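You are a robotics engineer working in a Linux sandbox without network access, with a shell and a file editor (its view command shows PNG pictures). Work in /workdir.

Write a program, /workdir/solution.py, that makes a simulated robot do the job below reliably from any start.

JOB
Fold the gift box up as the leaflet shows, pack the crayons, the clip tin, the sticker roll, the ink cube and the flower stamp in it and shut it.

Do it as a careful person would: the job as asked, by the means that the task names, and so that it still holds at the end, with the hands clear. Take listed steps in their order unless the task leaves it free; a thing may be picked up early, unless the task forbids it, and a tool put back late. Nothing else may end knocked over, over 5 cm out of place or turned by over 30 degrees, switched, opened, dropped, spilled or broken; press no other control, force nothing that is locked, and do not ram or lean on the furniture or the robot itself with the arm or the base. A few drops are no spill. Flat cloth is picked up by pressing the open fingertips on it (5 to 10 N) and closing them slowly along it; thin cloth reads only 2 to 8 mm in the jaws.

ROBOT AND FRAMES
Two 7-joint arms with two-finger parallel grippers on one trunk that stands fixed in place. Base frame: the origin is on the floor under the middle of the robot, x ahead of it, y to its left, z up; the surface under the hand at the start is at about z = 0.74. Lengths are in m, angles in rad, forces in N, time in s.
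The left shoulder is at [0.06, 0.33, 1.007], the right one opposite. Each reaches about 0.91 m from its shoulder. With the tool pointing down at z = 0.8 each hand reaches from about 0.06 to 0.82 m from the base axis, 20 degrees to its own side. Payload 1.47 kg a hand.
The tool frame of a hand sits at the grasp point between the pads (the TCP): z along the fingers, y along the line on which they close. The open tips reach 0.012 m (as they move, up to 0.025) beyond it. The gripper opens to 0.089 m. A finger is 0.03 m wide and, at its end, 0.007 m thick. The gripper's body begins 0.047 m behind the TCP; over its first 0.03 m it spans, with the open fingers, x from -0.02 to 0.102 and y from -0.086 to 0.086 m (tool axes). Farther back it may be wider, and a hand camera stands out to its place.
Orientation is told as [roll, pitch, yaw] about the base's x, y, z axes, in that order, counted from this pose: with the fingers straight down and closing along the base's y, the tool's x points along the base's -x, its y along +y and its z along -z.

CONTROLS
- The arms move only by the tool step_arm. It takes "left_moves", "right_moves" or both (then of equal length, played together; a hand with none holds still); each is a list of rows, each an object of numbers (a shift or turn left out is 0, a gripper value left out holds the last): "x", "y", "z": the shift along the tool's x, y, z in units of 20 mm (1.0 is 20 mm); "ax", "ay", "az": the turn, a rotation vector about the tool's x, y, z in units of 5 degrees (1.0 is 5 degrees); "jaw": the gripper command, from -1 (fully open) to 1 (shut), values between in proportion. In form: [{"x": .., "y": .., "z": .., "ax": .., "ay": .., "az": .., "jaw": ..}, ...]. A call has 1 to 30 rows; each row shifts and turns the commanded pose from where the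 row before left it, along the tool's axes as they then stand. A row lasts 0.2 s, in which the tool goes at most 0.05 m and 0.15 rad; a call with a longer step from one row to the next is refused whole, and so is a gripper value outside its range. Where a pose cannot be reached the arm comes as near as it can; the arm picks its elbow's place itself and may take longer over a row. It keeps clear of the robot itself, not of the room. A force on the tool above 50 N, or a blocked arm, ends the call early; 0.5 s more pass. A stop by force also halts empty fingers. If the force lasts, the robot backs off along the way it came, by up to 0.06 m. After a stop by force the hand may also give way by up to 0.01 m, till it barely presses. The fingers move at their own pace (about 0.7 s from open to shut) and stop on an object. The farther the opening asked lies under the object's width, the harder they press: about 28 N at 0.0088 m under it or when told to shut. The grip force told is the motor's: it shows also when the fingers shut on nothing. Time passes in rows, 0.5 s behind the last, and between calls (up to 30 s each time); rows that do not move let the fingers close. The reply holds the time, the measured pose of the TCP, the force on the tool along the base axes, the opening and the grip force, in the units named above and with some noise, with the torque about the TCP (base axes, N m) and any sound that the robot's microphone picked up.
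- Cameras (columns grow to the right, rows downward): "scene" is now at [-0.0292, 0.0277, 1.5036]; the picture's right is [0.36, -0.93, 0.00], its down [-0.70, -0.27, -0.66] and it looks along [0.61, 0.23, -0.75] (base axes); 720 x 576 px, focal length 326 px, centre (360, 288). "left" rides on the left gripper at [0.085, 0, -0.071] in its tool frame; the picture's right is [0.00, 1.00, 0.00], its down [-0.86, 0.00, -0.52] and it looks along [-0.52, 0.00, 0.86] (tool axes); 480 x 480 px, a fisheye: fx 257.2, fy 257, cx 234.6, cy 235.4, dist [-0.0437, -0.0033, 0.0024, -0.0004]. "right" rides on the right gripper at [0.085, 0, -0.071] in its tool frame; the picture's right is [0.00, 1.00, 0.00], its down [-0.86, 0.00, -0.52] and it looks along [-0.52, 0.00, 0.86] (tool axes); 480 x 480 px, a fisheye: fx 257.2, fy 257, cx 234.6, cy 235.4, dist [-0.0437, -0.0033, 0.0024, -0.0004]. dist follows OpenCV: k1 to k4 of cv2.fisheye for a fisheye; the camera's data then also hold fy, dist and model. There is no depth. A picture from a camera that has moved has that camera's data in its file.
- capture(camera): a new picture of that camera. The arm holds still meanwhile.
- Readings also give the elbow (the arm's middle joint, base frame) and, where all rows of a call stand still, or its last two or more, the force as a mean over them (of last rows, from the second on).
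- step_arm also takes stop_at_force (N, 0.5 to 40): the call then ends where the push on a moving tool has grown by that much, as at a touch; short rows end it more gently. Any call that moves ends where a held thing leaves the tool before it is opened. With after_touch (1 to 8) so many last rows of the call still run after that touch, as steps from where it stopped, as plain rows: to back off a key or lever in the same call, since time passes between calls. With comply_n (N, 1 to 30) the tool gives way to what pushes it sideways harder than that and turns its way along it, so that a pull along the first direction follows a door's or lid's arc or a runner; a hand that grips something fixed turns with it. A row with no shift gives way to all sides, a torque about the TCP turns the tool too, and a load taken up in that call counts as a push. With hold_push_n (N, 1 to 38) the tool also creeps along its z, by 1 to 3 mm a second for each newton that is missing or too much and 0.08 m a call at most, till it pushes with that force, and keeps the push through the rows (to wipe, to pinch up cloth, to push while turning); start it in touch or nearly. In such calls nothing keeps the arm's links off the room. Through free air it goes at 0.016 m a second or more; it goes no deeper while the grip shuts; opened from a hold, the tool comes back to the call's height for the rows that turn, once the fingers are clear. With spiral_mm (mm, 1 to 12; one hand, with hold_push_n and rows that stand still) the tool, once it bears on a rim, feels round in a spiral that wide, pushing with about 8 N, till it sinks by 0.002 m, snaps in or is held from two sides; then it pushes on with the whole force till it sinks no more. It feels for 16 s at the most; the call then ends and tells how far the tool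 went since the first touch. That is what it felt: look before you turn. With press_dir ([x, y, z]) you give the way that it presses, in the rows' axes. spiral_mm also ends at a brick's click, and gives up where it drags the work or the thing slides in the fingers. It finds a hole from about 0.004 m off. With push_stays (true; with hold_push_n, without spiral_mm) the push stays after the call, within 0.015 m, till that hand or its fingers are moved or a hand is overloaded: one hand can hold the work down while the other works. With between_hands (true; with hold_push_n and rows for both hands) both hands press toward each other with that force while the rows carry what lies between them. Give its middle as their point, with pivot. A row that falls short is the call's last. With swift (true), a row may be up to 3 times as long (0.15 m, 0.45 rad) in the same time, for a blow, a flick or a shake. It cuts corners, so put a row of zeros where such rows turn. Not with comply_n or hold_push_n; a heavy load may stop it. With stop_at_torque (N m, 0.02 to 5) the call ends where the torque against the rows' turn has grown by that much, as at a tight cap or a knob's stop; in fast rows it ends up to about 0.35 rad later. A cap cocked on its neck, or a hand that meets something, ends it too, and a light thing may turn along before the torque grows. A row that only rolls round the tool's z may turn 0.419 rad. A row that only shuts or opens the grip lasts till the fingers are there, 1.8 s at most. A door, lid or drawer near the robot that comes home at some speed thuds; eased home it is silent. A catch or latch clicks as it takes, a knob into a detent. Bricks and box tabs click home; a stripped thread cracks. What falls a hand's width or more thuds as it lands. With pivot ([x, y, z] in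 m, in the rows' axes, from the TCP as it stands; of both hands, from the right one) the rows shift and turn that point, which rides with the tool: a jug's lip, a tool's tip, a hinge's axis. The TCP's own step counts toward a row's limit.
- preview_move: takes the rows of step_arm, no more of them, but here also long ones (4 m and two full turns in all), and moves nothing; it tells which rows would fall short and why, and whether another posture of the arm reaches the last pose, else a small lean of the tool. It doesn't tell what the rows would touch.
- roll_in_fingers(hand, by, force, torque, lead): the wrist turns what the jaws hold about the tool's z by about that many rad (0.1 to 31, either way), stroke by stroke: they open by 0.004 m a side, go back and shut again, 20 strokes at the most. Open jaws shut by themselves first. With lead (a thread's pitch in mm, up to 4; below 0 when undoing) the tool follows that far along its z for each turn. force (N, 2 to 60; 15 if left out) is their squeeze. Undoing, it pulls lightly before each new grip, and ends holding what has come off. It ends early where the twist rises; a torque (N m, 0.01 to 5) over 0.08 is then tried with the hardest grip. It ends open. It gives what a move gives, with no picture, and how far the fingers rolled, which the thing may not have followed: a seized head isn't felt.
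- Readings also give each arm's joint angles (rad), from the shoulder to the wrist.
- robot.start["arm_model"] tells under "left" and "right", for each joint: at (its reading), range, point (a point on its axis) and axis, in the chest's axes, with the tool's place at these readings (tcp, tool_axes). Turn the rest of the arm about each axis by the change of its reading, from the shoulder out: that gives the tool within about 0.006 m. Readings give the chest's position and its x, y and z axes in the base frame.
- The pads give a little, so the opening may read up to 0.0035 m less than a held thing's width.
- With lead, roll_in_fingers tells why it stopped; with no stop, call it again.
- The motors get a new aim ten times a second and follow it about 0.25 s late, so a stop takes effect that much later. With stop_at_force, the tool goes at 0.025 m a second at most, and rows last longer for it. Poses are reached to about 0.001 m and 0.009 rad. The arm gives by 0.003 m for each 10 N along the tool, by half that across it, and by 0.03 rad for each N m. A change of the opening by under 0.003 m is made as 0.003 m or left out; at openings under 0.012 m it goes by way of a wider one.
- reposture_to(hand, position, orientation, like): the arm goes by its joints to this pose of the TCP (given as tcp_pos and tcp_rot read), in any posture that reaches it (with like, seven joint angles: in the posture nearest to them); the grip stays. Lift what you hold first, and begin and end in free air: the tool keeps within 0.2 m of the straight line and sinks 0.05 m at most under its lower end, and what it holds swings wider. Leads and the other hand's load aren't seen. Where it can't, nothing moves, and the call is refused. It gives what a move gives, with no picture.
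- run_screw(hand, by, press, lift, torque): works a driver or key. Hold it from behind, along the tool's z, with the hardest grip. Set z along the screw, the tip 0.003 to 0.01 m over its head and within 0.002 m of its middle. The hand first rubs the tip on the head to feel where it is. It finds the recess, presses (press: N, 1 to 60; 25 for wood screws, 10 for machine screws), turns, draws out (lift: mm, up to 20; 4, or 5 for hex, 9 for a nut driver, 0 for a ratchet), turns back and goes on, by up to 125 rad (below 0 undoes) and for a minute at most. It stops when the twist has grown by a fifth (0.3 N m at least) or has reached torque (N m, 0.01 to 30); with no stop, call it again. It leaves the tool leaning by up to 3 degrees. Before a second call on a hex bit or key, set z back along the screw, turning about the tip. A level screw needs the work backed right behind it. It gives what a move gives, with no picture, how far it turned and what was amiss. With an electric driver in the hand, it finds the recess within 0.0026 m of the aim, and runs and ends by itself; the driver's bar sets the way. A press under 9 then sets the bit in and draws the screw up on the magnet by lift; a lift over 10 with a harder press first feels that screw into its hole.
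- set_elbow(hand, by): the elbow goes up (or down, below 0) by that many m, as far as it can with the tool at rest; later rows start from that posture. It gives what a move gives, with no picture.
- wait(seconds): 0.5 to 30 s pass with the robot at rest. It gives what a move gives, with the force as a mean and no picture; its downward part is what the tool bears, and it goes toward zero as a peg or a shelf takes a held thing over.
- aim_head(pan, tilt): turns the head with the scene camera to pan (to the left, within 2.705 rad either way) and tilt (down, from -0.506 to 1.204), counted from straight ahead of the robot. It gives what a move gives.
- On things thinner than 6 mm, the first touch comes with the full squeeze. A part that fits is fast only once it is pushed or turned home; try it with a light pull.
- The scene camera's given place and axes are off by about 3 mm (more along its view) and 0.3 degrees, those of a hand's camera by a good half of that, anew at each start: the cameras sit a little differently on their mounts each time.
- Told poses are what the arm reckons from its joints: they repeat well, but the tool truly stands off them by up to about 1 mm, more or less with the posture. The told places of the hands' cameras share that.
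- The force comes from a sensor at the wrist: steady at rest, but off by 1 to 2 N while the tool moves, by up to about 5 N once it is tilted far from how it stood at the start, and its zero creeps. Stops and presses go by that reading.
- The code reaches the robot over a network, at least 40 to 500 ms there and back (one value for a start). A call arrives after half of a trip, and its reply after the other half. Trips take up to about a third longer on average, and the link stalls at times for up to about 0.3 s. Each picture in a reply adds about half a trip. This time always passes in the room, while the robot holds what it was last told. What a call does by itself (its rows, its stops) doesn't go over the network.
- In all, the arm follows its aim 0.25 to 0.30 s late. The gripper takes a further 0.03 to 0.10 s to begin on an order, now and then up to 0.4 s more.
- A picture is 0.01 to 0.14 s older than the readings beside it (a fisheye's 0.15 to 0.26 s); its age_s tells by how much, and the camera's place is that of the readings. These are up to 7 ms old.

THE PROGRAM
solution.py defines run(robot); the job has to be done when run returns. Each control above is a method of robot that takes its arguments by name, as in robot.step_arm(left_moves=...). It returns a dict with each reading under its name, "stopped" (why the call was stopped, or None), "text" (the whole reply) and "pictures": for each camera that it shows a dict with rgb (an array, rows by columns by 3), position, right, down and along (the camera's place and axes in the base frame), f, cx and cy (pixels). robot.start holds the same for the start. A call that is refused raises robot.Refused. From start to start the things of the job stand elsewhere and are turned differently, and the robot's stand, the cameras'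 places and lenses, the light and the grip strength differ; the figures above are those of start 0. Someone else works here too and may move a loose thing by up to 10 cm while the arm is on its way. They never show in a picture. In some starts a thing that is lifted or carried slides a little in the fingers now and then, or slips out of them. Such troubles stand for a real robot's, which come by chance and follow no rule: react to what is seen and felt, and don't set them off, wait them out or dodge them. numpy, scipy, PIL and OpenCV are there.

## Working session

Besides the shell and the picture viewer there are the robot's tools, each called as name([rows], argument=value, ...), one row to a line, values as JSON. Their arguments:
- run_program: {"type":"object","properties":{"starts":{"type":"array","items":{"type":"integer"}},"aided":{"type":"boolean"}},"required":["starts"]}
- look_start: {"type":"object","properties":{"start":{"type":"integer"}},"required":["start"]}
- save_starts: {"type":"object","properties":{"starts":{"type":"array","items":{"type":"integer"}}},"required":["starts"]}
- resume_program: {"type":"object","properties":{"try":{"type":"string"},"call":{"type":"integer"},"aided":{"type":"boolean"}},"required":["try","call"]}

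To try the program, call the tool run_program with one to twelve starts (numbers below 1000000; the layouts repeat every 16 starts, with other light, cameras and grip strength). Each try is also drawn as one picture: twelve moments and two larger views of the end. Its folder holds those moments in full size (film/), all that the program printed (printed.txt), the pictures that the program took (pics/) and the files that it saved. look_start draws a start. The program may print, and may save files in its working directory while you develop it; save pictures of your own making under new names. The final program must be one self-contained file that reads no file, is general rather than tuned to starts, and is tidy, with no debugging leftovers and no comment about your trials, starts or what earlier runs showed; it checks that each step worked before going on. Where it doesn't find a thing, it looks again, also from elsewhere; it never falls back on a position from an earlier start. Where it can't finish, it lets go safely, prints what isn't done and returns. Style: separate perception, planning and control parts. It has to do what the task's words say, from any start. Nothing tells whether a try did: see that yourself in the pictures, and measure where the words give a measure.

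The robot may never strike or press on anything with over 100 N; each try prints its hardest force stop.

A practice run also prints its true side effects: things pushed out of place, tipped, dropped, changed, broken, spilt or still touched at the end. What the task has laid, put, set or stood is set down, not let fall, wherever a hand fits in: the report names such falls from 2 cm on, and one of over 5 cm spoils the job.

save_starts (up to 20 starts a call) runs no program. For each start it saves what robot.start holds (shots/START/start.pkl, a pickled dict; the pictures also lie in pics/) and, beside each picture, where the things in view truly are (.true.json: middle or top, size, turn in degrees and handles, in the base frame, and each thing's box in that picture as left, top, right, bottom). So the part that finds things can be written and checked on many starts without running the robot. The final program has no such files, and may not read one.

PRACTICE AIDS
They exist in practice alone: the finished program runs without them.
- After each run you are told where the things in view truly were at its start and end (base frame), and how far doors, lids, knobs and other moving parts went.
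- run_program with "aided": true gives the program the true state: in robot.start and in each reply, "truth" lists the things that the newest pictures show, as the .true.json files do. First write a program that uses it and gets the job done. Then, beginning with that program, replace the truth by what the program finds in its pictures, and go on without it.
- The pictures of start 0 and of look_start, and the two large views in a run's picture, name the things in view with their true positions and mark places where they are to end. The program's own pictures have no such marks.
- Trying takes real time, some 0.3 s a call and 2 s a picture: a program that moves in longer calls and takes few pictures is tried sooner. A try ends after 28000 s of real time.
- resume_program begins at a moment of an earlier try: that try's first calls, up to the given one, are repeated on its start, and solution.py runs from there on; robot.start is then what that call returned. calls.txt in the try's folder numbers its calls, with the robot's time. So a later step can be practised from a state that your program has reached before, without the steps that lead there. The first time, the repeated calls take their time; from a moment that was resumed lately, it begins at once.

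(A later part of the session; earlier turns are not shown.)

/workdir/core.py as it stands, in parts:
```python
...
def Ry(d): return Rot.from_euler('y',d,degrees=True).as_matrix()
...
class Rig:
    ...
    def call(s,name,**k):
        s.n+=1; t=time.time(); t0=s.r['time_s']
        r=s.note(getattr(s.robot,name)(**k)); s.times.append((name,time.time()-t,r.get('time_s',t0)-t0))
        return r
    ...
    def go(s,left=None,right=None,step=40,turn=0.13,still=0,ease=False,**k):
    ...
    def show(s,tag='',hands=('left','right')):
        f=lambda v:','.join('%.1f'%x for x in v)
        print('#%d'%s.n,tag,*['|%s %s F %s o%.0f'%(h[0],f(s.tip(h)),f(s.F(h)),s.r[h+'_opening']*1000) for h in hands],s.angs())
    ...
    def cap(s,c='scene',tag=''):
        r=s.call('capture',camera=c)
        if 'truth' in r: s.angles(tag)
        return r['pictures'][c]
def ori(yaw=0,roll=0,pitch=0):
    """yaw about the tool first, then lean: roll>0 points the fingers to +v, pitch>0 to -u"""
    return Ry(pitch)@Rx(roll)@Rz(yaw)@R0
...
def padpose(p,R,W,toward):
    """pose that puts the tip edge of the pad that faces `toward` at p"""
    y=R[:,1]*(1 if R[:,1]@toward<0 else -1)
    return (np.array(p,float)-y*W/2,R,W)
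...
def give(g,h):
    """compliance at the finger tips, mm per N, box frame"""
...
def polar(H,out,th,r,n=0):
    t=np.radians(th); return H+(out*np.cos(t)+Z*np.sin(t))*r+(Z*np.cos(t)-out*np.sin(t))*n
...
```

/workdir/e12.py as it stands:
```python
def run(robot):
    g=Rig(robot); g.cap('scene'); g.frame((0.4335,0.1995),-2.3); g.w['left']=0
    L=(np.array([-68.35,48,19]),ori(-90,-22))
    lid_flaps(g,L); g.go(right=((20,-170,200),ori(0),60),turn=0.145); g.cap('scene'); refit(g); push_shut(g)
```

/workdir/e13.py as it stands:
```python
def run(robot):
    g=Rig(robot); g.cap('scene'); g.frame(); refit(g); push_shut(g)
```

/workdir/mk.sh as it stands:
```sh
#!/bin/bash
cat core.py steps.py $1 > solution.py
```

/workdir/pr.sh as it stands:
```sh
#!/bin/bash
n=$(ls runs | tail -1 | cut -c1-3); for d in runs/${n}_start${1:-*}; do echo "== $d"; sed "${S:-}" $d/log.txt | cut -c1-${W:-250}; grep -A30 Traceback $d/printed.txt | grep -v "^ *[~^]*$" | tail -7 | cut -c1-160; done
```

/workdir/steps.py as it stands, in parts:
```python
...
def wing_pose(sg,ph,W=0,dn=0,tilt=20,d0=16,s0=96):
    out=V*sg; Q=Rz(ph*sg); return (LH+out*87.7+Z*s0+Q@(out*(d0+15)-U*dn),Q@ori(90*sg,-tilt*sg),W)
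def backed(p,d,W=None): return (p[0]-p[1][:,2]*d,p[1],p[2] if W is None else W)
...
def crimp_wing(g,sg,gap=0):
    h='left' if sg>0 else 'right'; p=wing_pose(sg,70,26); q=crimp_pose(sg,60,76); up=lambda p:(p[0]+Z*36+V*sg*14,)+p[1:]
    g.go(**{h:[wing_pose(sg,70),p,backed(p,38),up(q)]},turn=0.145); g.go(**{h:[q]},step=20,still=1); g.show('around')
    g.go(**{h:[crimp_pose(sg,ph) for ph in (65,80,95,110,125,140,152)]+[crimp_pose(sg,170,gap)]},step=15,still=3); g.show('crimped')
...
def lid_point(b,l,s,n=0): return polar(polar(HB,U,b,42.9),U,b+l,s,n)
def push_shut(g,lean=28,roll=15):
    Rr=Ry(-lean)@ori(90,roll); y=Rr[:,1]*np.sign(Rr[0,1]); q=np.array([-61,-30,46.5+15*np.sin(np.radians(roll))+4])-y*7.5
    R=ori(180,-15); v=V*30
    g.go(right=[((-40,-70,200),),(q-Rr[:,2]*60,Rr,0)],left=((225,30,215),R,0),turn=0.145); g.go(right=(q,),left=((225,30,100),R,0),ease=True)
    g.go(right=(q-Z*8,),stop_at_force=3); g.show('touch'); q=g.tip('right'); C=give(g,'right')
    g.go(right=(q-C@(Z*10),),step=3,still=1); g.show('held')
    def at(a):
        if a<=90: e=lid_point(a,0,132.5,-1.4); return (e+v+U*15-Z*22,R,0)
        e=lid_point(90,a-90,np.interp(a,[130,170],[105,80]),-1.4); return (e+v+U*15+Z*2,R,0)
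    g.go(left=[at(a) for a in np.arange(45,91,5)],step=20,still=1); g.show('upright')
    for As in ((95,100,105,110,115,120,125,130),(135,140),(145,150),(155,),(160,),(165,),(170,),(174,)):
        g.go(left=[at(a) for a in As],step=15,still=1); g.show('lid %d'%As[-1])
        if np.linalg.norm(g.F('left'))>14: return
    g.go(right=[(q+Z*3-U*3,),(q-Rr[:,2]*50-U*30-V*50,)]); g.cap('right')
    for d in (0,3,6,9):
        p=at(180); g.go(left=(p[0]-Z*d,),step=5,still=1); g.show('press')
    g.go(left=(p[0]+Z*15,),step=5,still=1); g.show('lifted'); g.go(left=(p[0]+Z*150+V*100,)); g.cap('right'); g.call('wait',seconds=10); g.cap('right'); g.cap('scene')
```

resume_program(try="032_start13", call=86, aided=true)

```text
start 13: the program ran to its end; ended at 396 s after 59 calls; force stops 0; side effects: none; picture: runs/037_start13/film.png
truly, at the start (base frame, m): gift box middle [0.464, 0.218, 0.741], turned -97.0 degrees; crayons middle [0.618, -0.143, 0.753], turned -122.0 degrees; gift box inside top [0.466, 0.218, 0.743], turned -97.0 degrees; clip tin middle [0.506, -0.033, 0.753], turned -108.0 degrees; sticker roll middle [0.53, -0.148, 0.753], turned -118.0 degrees; ink cube middle [0.464, -0.113, 0.753], turned -124.0 degrees; flower stamp middle [0.572, -0.068, 0.754], turned -110.0 degrees; gift box front wall middle [0.372, 0.229, 0.741], turned to -0.0 degrees (shut 90.0, open 0.0); gift box left side middle [0.477, 0.331, 0.741], turned to 0.0 degrees (shut 90.0, open 0.0); gift box wall top middle [0.347, 0.232, 0.741], turned to -0.0 degrees (shut 90.0, open 0.0); gift box back wall middle [0.557, 0.208, 0.741], turned to -0.0 degrees (shut 90.0, open 0.0); gift box inner wall middle [0.323, 0.234, 0.741], turned to 0.0 degrees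 (shut 90.0, open 0.0); gift box left front ear middle [0.382, 0.341, 0.741], turned to -0.0 degrees (shut 90.0, open 0.0); gift box right side middle [0.451, 0.106, 0.741], turned to 0.0 degrees (shut 90.0, open 0.0); gift box left back ear middle [0.569, 0.32, 0.741], turned to 0.0 degrees (shut 90.0, open 0.0); gift box right front ear middle [0.357, 0.117, 0.741], turned to -0.0 degrees (shut 90.0, open 0.0)
truly, at the end (base frame, m): gift box middle [0.418, 0.204, 0.741], turned -87.0 degrees; crayons middle [0.618, -0.143, 0.753], turned -122.0 degrees; gift box inside top [0.42, 0.204, 0.743], turned -87.0 degrees; clip tin middle [0.506, -0.033, 0.753], turned -108.0 degrees; sticker roll middle [0.53, -0.148, 0.753], turned -118.0 degrees; ink cube middle [0.464, -0.113, 0.753], turned -124.0 degrees; flower stamp middle [0.572, -0.068, 0.754], turned -110.0 degrees; gift box wall top middle [0.35, 0.201, 0.785], turned to 82.0 degrees (shut 90.0, open 0.0); gift box left lid wing middle [0.481, 0.293, 0.838], turned to 92.0 degrees (shut 90.0, open 0.0); gift box front wall middle [0.346, 0.201, 0.763], turned to 89.4 degrees (shut 90.0, open 0.0); gift box lid flap middle [0.486, 0.207, 0.921], turned to -15.3 degrees (shut 90.0, open 0.0); gift box inner wall middle [0.354, 0.201, 0.764], turned to 97.0 degrees (shut 90.0, open 0.0); gift box right side middle [0.422, 0.112, 0.763], turned to 89.0 degrees (shut 90.0, open 0.0); gift box lid middle [0.501, 0.208, 0.839], turned to 54.2 degrees (shut 90.0, open 0.0); gift box left side middle [0.414, 0.296, 0.763], turned to 89.4 degrees (shut 90.0, open 0.0); gift box left back ear middle [0.484, 0.274, 0.763], turned to 88.0 degrees (shut 90.0, open 0.0)
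truly, parts that move: gift box front wall turns from 90 (shut) to 0 (open) degrees: -0 at the start, -0 to 91 on the way, 89.4 at the end; gift box left side turns from 90 (shut) to 0 (open) degrees: 0 at the start, 0 to 90.4 on the way, 89.4 at the end; gift box wall top turns from 90 (shut) to 0 (open) degrees: -0 at the start, -0 to 98 on the way, 82 at the end; gift box back wall turns from 90 (shut) to 0 (open) degrees: -0 at the start, -0 to 87.7 on the way, 86 at the end; gift box inner wall turns from 90 (shut) to 0 (open) degrees: 0 at the start, 0 to 108.8 on the way, 97 at the end; gift box left front ear turns from 90 (shut) to 0 (open) degrees: -0 at the start, -0 to 97.9 on the way, 89.5 at the end; gift box right side turns from 90 (shut) to 0 (open) degrees: 0 at the start, 0 to 90.5 on the way, 89 at the end; gift box left back ear turns from 90 (shut) to 0 (open) degrees: 0 at the start, 0 to 90.1 on the way, 88 at the end
```

```bash
cd /workdir; S='s/ e[LR][BF]=[0-9]*//g; s/ [FIT]=[0-9]*//g' ./pr.sh
```

```text
== runs/037_start13
#1  | SL=90 SR=89 wR=4 box 435,200,3 y-2 t1
#3 lid held |l -67.9,47.5,18.9 F -0.7,1.0,5.8 o10 |r 71.7,-88.4,138.7 F 2.4,-0.5,2.9 o3 | Lid=2 SL=90 box 1,1,1 y-2 t0
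#6 tuck held |l 70.4,50.3,187.0 F -0.9,1.0,4.7 o3 |r 70.7,-88.1,138.7 F 1.7,0.2,3.4 o3 | B=85 Lid=5 SR=89 box -4,1,1 y-2 t0
#7 wing |l 70.8,50.1,187.0 F 0.3,0.2,4.4 o3 |r 71.9,-118.6,140.7 F -0.0,0.8,2.3 o3 | B=84 Lid=6 SL=90 SR=89 box -5,0,1 y-2 t0
#8 twist |l 70.7,49.1,186.6 F 1.1,-1.5,3.7 o3 |r 45.7,-69.1,140.5 F -0.9,2.0,1.9 o3 | B=82 Lid=9 SR=89 wR=125 box -5,-1,1 y-2 t0
#9 back |l 70.3,49.6,186.8 F 0.2,-0.6,4.0 o3 |r 42.2,-98.0,140.5 F 0.0,1.6,0.2 o3 | B=81 Lid=9 SR=89 wR=71 box -5,-1,1 y-2 t0
#11 around |l 70.5,55.8,179.0 F 4.2,7.1,-2.5 o16 |r 76.2,-88.6,146.2 F -3.7,-7.2,11.0 o76 | B=52 Lid=6 SL=90 SR=89 lid flap=24 wR=65 box -77,-33,16 y21 t9
#12 crimped |l 72.2,46.6,184.1 F 6.0,-5.9,-0.2 o4 |r 66.6,-70.0,142.3 F -5.2,6.0,5.1 o0 | B=53 Lid=6 SL=90 SR=89 lid flap=32 wR=54 box -93,18,20 y2 t12
#13 uncrimped |l 69.7,49.0,184.9 F 0.1,-0.4,1.3 o3 |r 70.6,-110.7,173.9 F -0.0,0.2,0.3 o60 | B=58 Lid=5 SL=90 SR=89 lid flap=27 wR=49 box -85,23,15 y-2 t9
#14  | B=58 Lid=5 SL=90 SR=89 lid flap=27 wR=49 box -86,23,15 y-2 t9
#17 tuck held |l 69.6,49.4,183.3 F 0.8,-0.4,0.1 o3 |r 70.8,-50.0,186.8 F -0.3,0.3,3.5 o3 | B=56 Lid=5 SL=90 SR=89 lid flap=29 wR=49 box -91,25,16 y-2 t9
#19 left pinched |l 69.4,120.0,138.9 F -2.0,2.7,2.0 o10 |r 71.6,-52.2,184.4 F 1.0,-2.1,0.9 o3 | B=50 Lid=12 SL=89 SR=89 lid flap=30 wL=-10 wR=49 box -87,20,11 y-4 t6
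#20 twist |l 43.3,67.8,136.7 F -3.9,-2.0,0.1 o7 |r 72.0,-49.8,186.1 F 3.8,2.9,2.7 o3 | B=53 Lid=12 SL=89 lid flap=28 wL=130 wR=49 box -81,3,3 y-3 t1
#21 back |l 41.1,97.4,138.6 F -2.2,-1.1,0.1 o4 |r 72.3,-50.2,186.2 F 2.5,0.0,3.2 o3 | B=49 Lid=17 SL=89 lid flap=26 wL=69 wR=49 box -79,4,3 y-4 t1
#23 around |l 71.8,88.1,136.6 F -0.1,0.5,0.2 o76 |r 71.0,-50.2,184.1 F 0.2,0.6,0.8 o3 | B=53 Lid=10 SL=89 SR=89 lid flap=26 wL=67 wR=49 box -89,-1,2 y-2 t1
#24 crimped |l 68.4,80.1,136.9 F -0.9,5.1,1.1 o11 |r 72.9,-53.4,185.1 F 0.3,-5.2,2.8 o3 | B=48 Lid=19 SL=89 SR=89 lid flap=23 wL=170 wR=49 box -80,-6,1 y-2 t0
#25 uncrimped |l 68.9,110.7,172.5 F 0.1,0.3,0.0 o60 |r 71.0,-50.1,184.4 F 0.5,0.9,1.3 o3 | B=52 Lid=11 SL=89 SR=89 lid flap=26 wL=92 wR=49 box -87,-2,2 y-2 t0
#27 left free | B=53 Lid=10 SR=89 lid flap=26 wL=92 wR=49 box -87,-3,2 y-2 t0
#28 tuck folded |l -22.0,238.9,248.9 F 0.2,-0.1,0.3 o25 |r 196.6,-49.7,121.4 F 1.1,0.5,0.8 o3 | B=37 Lid=8 SL=89 SR=89 lid flap=105 wL=92 wR=49 box 7,-1,10 y-2 t7
#29 tuck free |l -22.0,238.8,248.9 F 0.2,0.1,0.4 o25 |r 178.7,-72.2,190.5 F 0.3,0.5,0.1 o30 | B=36 Lid=6 SL=89 SR=89 lid flap=54 wL=92 wR=49 box -11,-1,1 y-3 t0
#30  | B=36 Lid=6 SL=89 SR=89 lid flap=54 wL=92 wR=49 box -11,-1,1 y-3 t0
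#33  | B=36 Lid=6 SR=89 lid flap=54 wR=49 box -11,-1,1 y-3 t0
   stopped 37 stopped in row 1 (right hand): the force on the tool changed by as much as was asked; the commanded pose now lies on the row's line, as far along as the tool got
#37 touch |l 224.8,30.6,98.2 F -0.4,-0.1,-0.1 o0 |r -67.6,-27.9,51.1 F 0.1,0.3,2.3 o0 | Lid=6 SL=89 SR=89 lid flap=54 wL=92 wR=49 box 0,0,1 y-3 t0
#38 held |l 224.8,30.5,98.2 F -0.4,0.3,0.1 o0 |r -68.0,-28.1,50.6 F 1.5,0.3,9.7 o0 | Lid=6 SL=89 SR=89 lid flap=54 wL=92 wR=49 box 0,0,2 y-3 t0
#39 upright |l 87.1,29.6,154.6 F 0.4,0.4,-0.6 o0 |r -69.1,-27.9,50.4 F -0.1,-0.1,10.1 o0 | Lid=11 SL=89 SR=89 lid flap=54 wL=92 wR=50 box 0,0,3 y-3 t1
#40 lid 130 |l 19.9,30.2,128.0 F 0.5,-0.1,0.9 o0 |r -68.9,-27.9,50.4 F 0.2,-0.1,10.0 o0 | Lid=38 SR=89 lid flap=54 wL=92 wR=50 box 0,0,3 y-2 t1
#41 lid 140 |l 13.6,29.9,114.5 F 2.5,-1.1,5.2 o0 |r -70.0,-27.7,50.1 F -2.5,-0.2,9.7 o0 | Lid=47 SL=89 SR=89 lid flap=40 wL=92 wR=50 box 0,0,1 y-2 t0
#42 lid 150 |l 7.3,30.5,96.9 F 0.0,-0.1,5.9 o0 |r -70.2,-27.6,50.0 F -2.0,0.3,9.5 o0 | Lid=61 SL=89 SR=89 lid flap=-15 wL=92 wR=34 box 0,0,1 y-2 t0
#43 lid 155 |l 8.1,30.0,89.6 F -0.5,0.4,9.1 o0 |r -70.2,-27.6,50.0 F -1.4,0.3,9.0 o0 | Lid=64 SL=89 SR=89 lid flap=-37 wL=92 wR=28 box 0,0,1 y-2 t0
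#44 lid 160 |l 7.3,30.4,81.8 F -1.3,0.7,10.7 o0 |r -70.2,-27.5,50.1 F -1.9,0.2,9.1 o0 | Lid=68 SL=89 SR=89 lid flap=-57 wL=92 box 0,0,1 y-2 t0
#45 lid 165 |l 6.1,30.1,70.1 F -0.9,-0.1,3.3 o0 |r -70.2,-27.6,50.0 F -2.0,0.2,9.3 o0 | B=88 Lid=76 SL=89 lid flap=-62 wL=92 box 0,0,1 y-2 t0
#46 lid 170 |l 7.1,29.9,62.7 F -2.1,0.6,5.0 o0 |r -70.2,-27.6,50.0 F -1.6,0.3,9.5 o0 | B=87 Lid=81 SL=89 lid flap=-55 wL=92 box 0,0,1 y-2 t0
#47 lid 174 |l 7.1,30.1,57.8 F -0.5,-0.0,4.5 o0 |r -70.2,-27.6,50.0 F -1.5,0.3,9.3 o0 | B=87 Lid=85 SL=89 lid flap=-55 wL=92 box 0,0,1 y-2 t0
#49  | B=87 Lid=86 SL=89 lid flap=-16 wL=92 box 1,0,1 y0 t0
#50 press |l 6.7,30.0,49.2 F -1.8,0.0,3.2 o0 |r -119.6,-90.1,92.9 F 0.3,0.4,-0.1 o0 | B=87 Lid=90 SL=89 lid flap=-16 wL=92 box 1,0,1 y0 t0
#51 press |l 6.7,30.1,47.2 F -1.6,-0.2,6.0 o0 |r -119.6,-90.2,92.9 F 0.4,0.5,-0.2 o0 | B=87 Lid=92 SL=89 lid flap=-16 wL=92 box 2,1,1 y0 t0
#52 press |l 7.1,29.9,46.3 F -4.5,0.3,13.2 o0 |r -119.8,-90.2,92.9 F 0.4,0.5,-0.1 o0 | B=87 Lid=92 SL=89 lid flap=-23 wL=92 box 2,1,1 y0 t0
#53 press |l 7.5,30.0,45.2 F -8.0,1.0,20.8 o0 |r -119.9,-90.2,93.0 F 0.3,0.5,-0.1 o0 | B=87 Lid=93 SL=89 lid flap=-33 wL=92 box 2,1,1 y0 t0
#54 lifted |l 6.4,31.3,62.9 F -0.1,0.3,0.7 o0 |r -119.6,-90.1,92.9 F 0.4,0.5,-0.2 o0 | B=86 Lid=82 SL=89 lid flap=-15 wL=92 box 0,2,1 y0 t0
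#56  | Lid=54 SL=89 SR=89 lid flap=-15 wL=92 box -4,5,1 y3 t0
#58  | Lid=54 SL=89 SR=89 lid flap=-15 wL=92 box -4,5,1 y3 t0
#59  | Lid=54 SL=89 SR=89 lid flap=-15 wL=92 box -4,5,1 y3 t0
```

```bash
cd /workdir; python3 - <<'E'
s=open('steps.py').read()
s=s.replace("""up=lambda p:(p[0]+Z*36+V*sg*14,)+p[1:]
    g.go(**{h:[wing_pose(sg,70),p,backed(p,38),up(q)]},turn=0.145); g.go(**{h:[q]},step=20,still=1); g.show('around')""","""by=lambda u,v,z:(q[0]+[u,v*sg,z],)+q[1:]
    g.go(**{h:[wing_pose(sg,70),p,backed(p,42),(backed(p,42)[0]+V*sg*45,)+p[1:],by(20,62,40),by(40,28,0)]},turn=0.145); g.go(**{h:[q]},step=20,still=1); g.show('around')""")
s=s.replace("Rr=Ry(-lean)@ori(90,roll); y=Rr[:,1]*np.sign(Rr[0,1]); q=np.array([-61,-30,46.5+15*np.sin(np.radians(roll))+4])-y*7.5","Rr=Ry(-lean)@ori(0,roll); x=Rr[:,0]*np.sign(Rr[0,0]); q=np.array([-58,-30,58])-x*15")
s=s.replace("g.go(right=(q-Z*8,),stop_at_force=3)","g.go(right=(q-Z*14,),stop_at_force=3)")
open('steps.py','w').write(s)
E
./mk.sh e12.py
```

```text
(no output)
```

resume_program(try="032_start13", call=86, aided=true)

```text
start 13: the program ran to its end; ended at 393 s after 58 calls; force stops 0; side effects: none; picture: runs/038_start13/film.png
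truly, at the start (base frame, m): gift box middle [0.464, 0.218, 0.741], turned -97.0 degrees; crayons middle [0.618, -0.143, 0.753], turned -122.0 degrees; gift box inside top [0.466, 0.218, 0.743], turned -97.0 degrees; clip tin middle [0.506, -0.033, 0.753], turned -108.0 degrees; sticker roll middle [0.53, -0.148, 0.753], turned -118.0 degrees; ink cube middle [0.464, -0.113, 0.753], turned -124.0 degrees; flower stamp middle [0.572, -0.068, 0.754], turned -110.0 degrees; gift box front wall middle [0.372, 0.229, 0.741], turned to -0.0 degrees (shut 90.0, open 0.0); gift box left side middle [0.477, 0.331, 0.741], turned to 0.0 degrees (shut 90.0, open 0.0); gift box wall top middle [0.347, 0.232, 0.741], turned to -0.0 degrees (shut 90.0, open 0.0); gift box back wall middle [0.557, 0.208, 0.741], turned to -0.0 degrees (shut 90.0, open 0.0); gift box inner wall middle [0.323, 0.234, 0.741], turned to 0.0 degrees (shut 90.0, open 0.0); gift box left front ear middle [0.382, 0.341, 0.741], turned to -0.0 degrees (shut 90.0, open 0.0); gift box right side middle [0.451, 0.106, 0.741], turned to 0.0 degrees (shut 90.0, open 0.0); gift box left back ear middle [0.569, 0.32, 0.741], turned to 0.0 degrees (shut 90.0, open 0.0); gift box right front ear middle [0.357, 0.117, 0.741], turned to -0.0 degrees (shut 90.0, open 0.0)
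truly, at the end (base frame, m): gift box middle [0.441, 0.205, 0.741], turned -88.0 degrees; crayons middle [0.618, -0.143, 0.753], turned -122.0 degrees; gift box inside top [0.442, 0.205, 0.743], turned -88.0 degrees; clip tin middle [0.506, -0.033, 0.753], turned -108.0 degrees; sticker roll middle [0.53, -0.148, 0.753], turned -118.0 degrees; ink cube middle [0.464, -0.113, 0.753], turned -124.0 degrees; flower stamp middle [0.572, -0.068, 0.754], turned -110.0 degrees; gift box wall top middle [0.372, 0.202, 0.785], turned to 82.1 degrees (shut 90.0, open 0.0); gift box left lid wing middle [0.502, 0.294, 0.837], turned to 91.8 degrees (shut 90.0, open 0.0); gift box front wall middle [0.369, 0.202, 0.763], turned to 89.4 degrees (shut 90.0, open 0.0); gift box lid flap middle [0.502, 0.208, 0.92], turned to -5.7 degrees (shut 90.0, open 0.0); gift box inner wall middle [0.376, 0.202, 0.764], turned to 96.8 degrees (shut 90.0, open 0.0); gift box right side middle [0.445, 0.113, 0.763], turned to 89.2 degrees (shut 90.0, open 0.0); gift box lid middle [0.522, 0.209, 0.839], turned to 54.5 degrees (shut 90.0, open 0.0); gift box left side middle [0.437, 0.297, 0.763], turned to 89.4 degrees (shut 90.0, open 0.0); gift box right lid wing middle [0.509, 0.121, 0.837], turned to 91.4 degrees (shut 90.0, open 0.0)
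truly, parts that move: gift box front wall turns from 90 (shut) to 0 (open) degrees: -0 at the start, -0 to 90.4 on the way, 89.4 at the end; gift box left side turns from 90 (shut) to 0 (open) degrees: 0 at the start, 0 to 89.5 on the way, 89.4 at the end; gift box wall top turns from 90 (shut) to 0 (open) degrees: -0 at the start, -0 to 82.1 on the way, 82.1 at the end; gift box back wall turns from 90 (shut) to 0 (open) degrees: -0 at the start, -0 to 89.2 on the way, 86.1 at the end; gift box inner wall turns from 90 (shut) to 0 (open) degrees: 0 at the start, 0 to 98.6 on the way, 96.8 at the end; gift box left front ear turns from 90 (shut) to 0 (open) degrees: -0 at the start, -0 to 89.8 on the way, 89.5 at the end; gift box right side turns from 90 (shut) to 0 (open) degrees: 0 at the start, 0 to 89.2 on the way, 89.2 at the end; gift box left back ear turns from 90 (shut) to 0 (open) degrees: 0 at the start, 0 to 90.1 on the way, 89.2 at the end
```

```bash
cd /workdir; S='s/ e[LR][BF]=[0-9]*//g; s/ [FIT]=[0-9]*//g; s/ S[LR]=[0-9]*//g' ./pr.sh | tail -n +7
```

```text
#9 back |l 70.7,49.5,185.6 F 1.4,-1.9,2.2 o3 |r 42.4,-97.9,139.6 F -1.5,1.6,-0.1 o3 | B=81 Lid=9 wR=71 box -6,-1,2 y-1 t0
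#11 around |l 70.2,50.2,185.5 F 0.2,-1.0,3.3 o3 |r 73.0,-88.3,138.4 F 0.1,0.1,0.3 o76 | B=81 Lid=8 wR=65 box -9,0,1 y-2 t0
#12 crimped |l 70.1,52.8,185.3 F 0.3,3.4,2.4 o3 |r 70.3,-77.4,137.8 F -0.7,-3.6,0.3 o6 | B=79 Lid=8 lid flap=3 wR=171 box -16,3,1 y-1 t0
#13 uncrimped |l 70.0,50.2,185.2 F 0.2,-0.2,1.5 o3 |r 69.5,-111.0,174.1 F 0.1,0.2,0.3 o60 | B=79 Lid=7 lid flap=3 wR=92 box -18,-0,1 y-2 t0
#14  | B=79 Lid=7 lid flap=3 wR=92 box -18,-0,1 y-2 t0
#17 tuck held |l 70.3,50.3,185.1 F 1.7,0.2,0.6 o3 |r 71.4,-49.6,188.5 F -0.5,0.1,5.0 o3 | B=79 Lid=7 lid flap=4 wR=92 box -19,1,1 y-2 t0
#19 left pinched |l 70.2,118.9,139.0 F -0.3,-0.5,0.0 o4 |r 71.6,-50.2,187.9 F -0.5,0.5,4.3 o3 | B=74 Lid=13 lid flap=3 wR=92 box -19,1,1 y-2 t0
#20 twist |l 45.3,70.2,139.3 F -0.8,1.2,2.6 o3 |r 72.0,-50.4,188.1 F 0.4,0.5,4.1 o3 | B=75 Lid=13 lid flap=2 wL=125 wR=92 box -16,1,1 y-2 t0
#21 back |l 41.2,97.9,139.6 F 0.9,-0.6,1.4 o3 |r 72.1,-51.0,188.0 F -0.4,-0.7,4.4 o3 | B=75 Lid=13 lid flap=2 wL=70 wR=92 box -16,-0,1 y-2 t0
#23 around |l 72.0,88.4,137.2 F -0.1,0.2,0.1 o76 |r 72.6,-50.7,188.4 F 0.7,0.0,4.7 o3 | B=78 Lid=9 lid flap=3 wL=65 wR=92 box -16,-0,1 y-2 t0
#24 crimped |l 69.3,78.4,136.5 F 0.2,3.5,0.5 o7 |r 72.2,-51.9,187.7 F -0.6,-2.4,4.7 o3 | B=75 Lid=10 lid flap=5 wL=172 wR=92 box -21,-1,1 y-2 t0
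#25 uncrimped |l 69.0,110.8,173.1 F -0.2,0.3,-0.3 o60 |r 72.5,-51.4,187.5 F 0.9,-0.7,4.3 o3 | B=75 Lid=9 lid flap=5 wL=93 wR=92 box -22,-0,1 y-2 t0
#27 left free | B=76 Lid=9 lid flap=5 wL=93 wR=92 box -23,1,1 y-2 t0
#28 tuck folded |l -21.4,239.4,249.3 F 0.0,0.0,-0.2 o26 |r 195.4,-49.4,120.2 F 1.0,0.7,0.9 o3 | B=38 Lid=2 lid flap=104 wL=93 wR=92 box -2,2,1 y-3 t0
#29 tuck free |l -21.0,238.2,249.3 F -0.1,-0.2,-0.3 o26 |r 178.6,-72.4,190.1 F 0.2,0.6,0.3 o30 | B=43 lid flap=56 wL=93 wR=92 box -2,2,1 y-2 t0
#30  | B=43 lid flap=56 wL=93 wR=92 box -2,2,1 y-2 t0
#33  | B=43 lid flap=56 wR=92 box -2,2,1 y-2 t0
   stopped 36 stopped in row 1 (right hand): the force on the tool changed by as much as was asked; the commanded pose now lies on the row's line, as far along as the tool got
#36 touch |l 224.8,30.4,98.4 F -0.2,-0.2,-0.3 o0 |r -70.4,-28.0,47.4 F 0.5,0.4,0.5 o0 | lid flap=56 wL=93 wR=92 box 0,-0,1 y-2 t0
#37 held |l 224.7,30.4,98.5 F -0.3,-0.2,-0.4 o0 |r -72.3,-28.4,46.1 F 0.5,1.8,7.6 o0 | lid flap=56 wL=93 wR=92 box 0,-0,1 y-2 t0
#38 upright |l 87.8,29.5,154.4 F 0.8,0.2,0.0 o0 |r -73.0,-28.5,45.7 F -0.4,1.3,7.7 o0 | Lid=6 lid flap=55 wL=93 wR=92 box 0,-0,2 y-2 t1
#39 lid 130 |l 20.1,29.7,128.4 F 1.2,0.2,0.6 o0 |r -73.5,-28.6,45.6 F -1.1,0.9,7.9 o0 | Lid=38 lid flap=55 wL=93 wR=92 box 0,-0,3 y-2 t1
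#40 lid 140 |l 11.6,30.6,111.3 F 0.6,1.0,1.1 o0 |r -72.6,-28.6,45.7 F -0.1,1.1,7.7 o0 | Lid=48 lid flap=55 wL=93 wR=92 box 0,-0,2 y-2 t0
#41 lid 150 |l 7.5,30.0,94.9 F 0.7,-0.2,1.2 o0 |r -72.6,-28.7,45.7 F -0.1,1.3,7.5 o0 | Lid=58 lid flap=55 wL=93 wR=92 box 0,-0,1 y-2 t0
#42 lid 155 |l 5.9,29.6,86.5 F -0.3,-0.2,3.4 o0 |r -72.8,-28.8,45.6 F -0.4,1.1,7.4 o0 | Lid=63 lid flap=53 wL=93 wR=92 box 0,-0,1 y-2 t0
#43 lid 160 |l 7.8,29.8,80.2 F 0.4,0.2,6.8 o0 |r -75.1,-28.8,44.2 F -2.8,0.8,5.9 o0 | Lid=73 lid flap=36 wL=93 wR=92 box 0,-0,1 y-2 t0
#44 lid 165 |l 8.1,30.0,71.9 F 1.4,0.4,6.2 o0 |r -75.2,-31.0,41.2 F -3.9,-1.5,2.6 o0 | B=85 Lid=78 lid flap=15 wL=92 box 5,1,1 y0 t0
#45 lid 170 |l 8.2,30.8,62.8 F -0.7,1.0,4.3 o0 |r -72.6,-31.8,40.3 F -0.8,-0.5,0.0 o0 | B=86 Lid=83 lid flap=-13 wL=92 box 9,1,1 y1 t0
#46 lid 174 |l 7.8,30.4,57.5 F -0.1,0.4,3.2 o0 |r -72.6,-31.3,40.1 F -1.2,-0.2,-0.2 o0 | B=86 Lid=86 lid flap=-25 wL=92 box 9,2,1 y1 t0
#48  | B=88 Lid=86 lid flap=-6 wL=92 box 10,1,1 y1 t0
#49 press |l 6.2,29.9,48.6 F 0.4,1.0,2.0 o0 |r -123.9,-90.7,90.0 F 0.7,0.5,-0.2 o0 | B=89 Lid=90 lid flap=-6 wL=92 box 10,1,1 y1 t0
#50 press |l 6.5,29.9,47.7 F -3.1,1.1,9.3 o0 |r -124.0,-90.8,90.1 F 0.6,0.6,-0.2 o0 | B=88 Lid=90 lid flap=-11 wL=92 box 10,1,1 y1 t0
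#51 press |l 8.0,29.8,46.3 F -2.5,1.7,14.1 o0 |r -124.1,-90.9,90.1 F 0.6,0.6,-0.1 o0 | B=87 Lid=93 lid flap=-24 wL=92 box 10,1,1 y1 t0
#52 press |l 8.0,29.7,45.0 F -6.4,1.3,21.2 o0 |r -124.2,-90.9,90.2 F 0.6,0.6,-0.2 o0 | B=87 Lid=94 lid flap=-39 wL=92 box 11,1,1 y1 t0
#53 lifted |l 6.0,30.6,62.7 F -0.1,-0.2,0.5 o0 |r -123.7,-91.9,90.1 F 0.6,0.6,-0.1 o0 | B=86 Lid=84 lid flap=-6 wL=92 box 10,1,1 y1 t0
#55  | Lid=54 lid flap=-6 wL=92 wR=91 box 9,3,1 y2 t0
#57  | Lid=54 lid flap=-6 wL=92 wR=91 box 9,3,1 y2 t0
#58  | Lid=54 lid flap=-6 wL=92 wR=91 box 9,3,1 y2 t0
```

```bash
cd /workdir; grep -n capture runs/038_start13/calls.txt | tail -7; python3 - <<'E'
s=open('steps.py').read()
i=s.index("def push_shut")
s=s[:i]+'''def push_shut(g,alpha=18):
    def guide(u,z,lean,W=50):
        R=Ry(-lean)@ori(0,6); return (np.array([u,0,z])-R[:,0]*np.sign(R[0,0])*15,R,W)
    def behind(a):
        R=ori(90,-8); return padpose(lid_point(a,0,132.5,-1.4)+U*8-Z*22,R,0,U)
    def on(l,s,lean,W):
        R=Ry(lean)@ori(90); n=polar(0,U,90+l,0,-1); y=R[:,1]*np.sign(R[0,1])
        return padpose(lid_point(90,l,s,-1.4)+n*max(0,7*y@n),R,W,U)
    def straddle(l,gap=0,s=45):
        d=np.array([73+gap,0,34])-lid_point(90,l,s,-1.4); return on(l,s,np.degrees(np.arctan2(-d[2],d[0])),np.linalg.norm(d))
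    q=guide(-74,28,30); p=behind(35)
    g.go(right=[((-60,-90,200),),backed(q,70)],left=(p[0]+Z*140+U*25,)+p[1:],turn=0.145); g.go(right=[(q[0]-U*8,),q],left=(p[0]+U*25,),ease=True)
    g.go(left=[behind(a) for a in np.arange(35,91,5)],step=20); g.show('upright')
    P=[on(l,np.interp(l,[25,65],[108,45]),np.interp(l,[10,60],[5,33]),np.interp(l,[35,60],[0,66])) for l in range(5,66,5)]
    g.go(left=P[:-2],right=q,step=20); g.show('down')
    zh=lambda a:44.3+132.5*np.sin(np.radians(a))
    g.go(left=P[-2:],right=guide(-100,40,25),step=20); g.show('down')
    g.go(left=[straddle(90-alpha,10),straddle(90-alpha)],right=[guide(-100,zh(alpha)-5,15),guide(-90,zh(alpha)-8,12)],step=20,still=1); g.show('straddled')
    g.go(right=[guide(-78,zh(alpha)-11,12),guide(-66,zh(alpha)-15,12),guide(-56,zh(alpha)-19,12)],step=8,still=1); g.show('tuck in')
    g.go(left=[straddle(77),straddle(81),straddle(83)],right=[guide(-59,55,12),guide(-61,54,12),guide(-64,54,12)],step=8,still=1); g.show('entered')
    g.go(right=[guide(-80,60,12),guide(-70,85,10),((-45,0,75),ori(0,6),50)]); g.show('above'); C=give(g,'right'); p=np.array([-45,0,48.5])
    g.go(left=backed(straddle(83,10),60)); g.show('left off')
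    g.go(right=(p+Z*4,),step=6,still=1); g.show('press')
    for f in (0,6,12,20):
        g.go(right=(p-C@(Z*f),),step=4,still=2); g.show('press')
    g.go(right=[(p,),(p+Z*10,)],step=4,still=1); g.show('lifted'); g.go(right=(p+Z*120-V*100,),left=((60,200,250),)); g.cap('right'); g.call('wait',seconds=20); g.cap('right'); g.cap('scene')
'''
open('steps.py','w').write(s)
E
./mk.sh e13.py
```

```text
113:113 318.7 s capture
116:116 327.5 s capture
119:119 338.5 s capture
134:134 368.2 s capture
141:141 379.6 s capture
143:143 391.4 s capture
144:144 392.2 s capture
```

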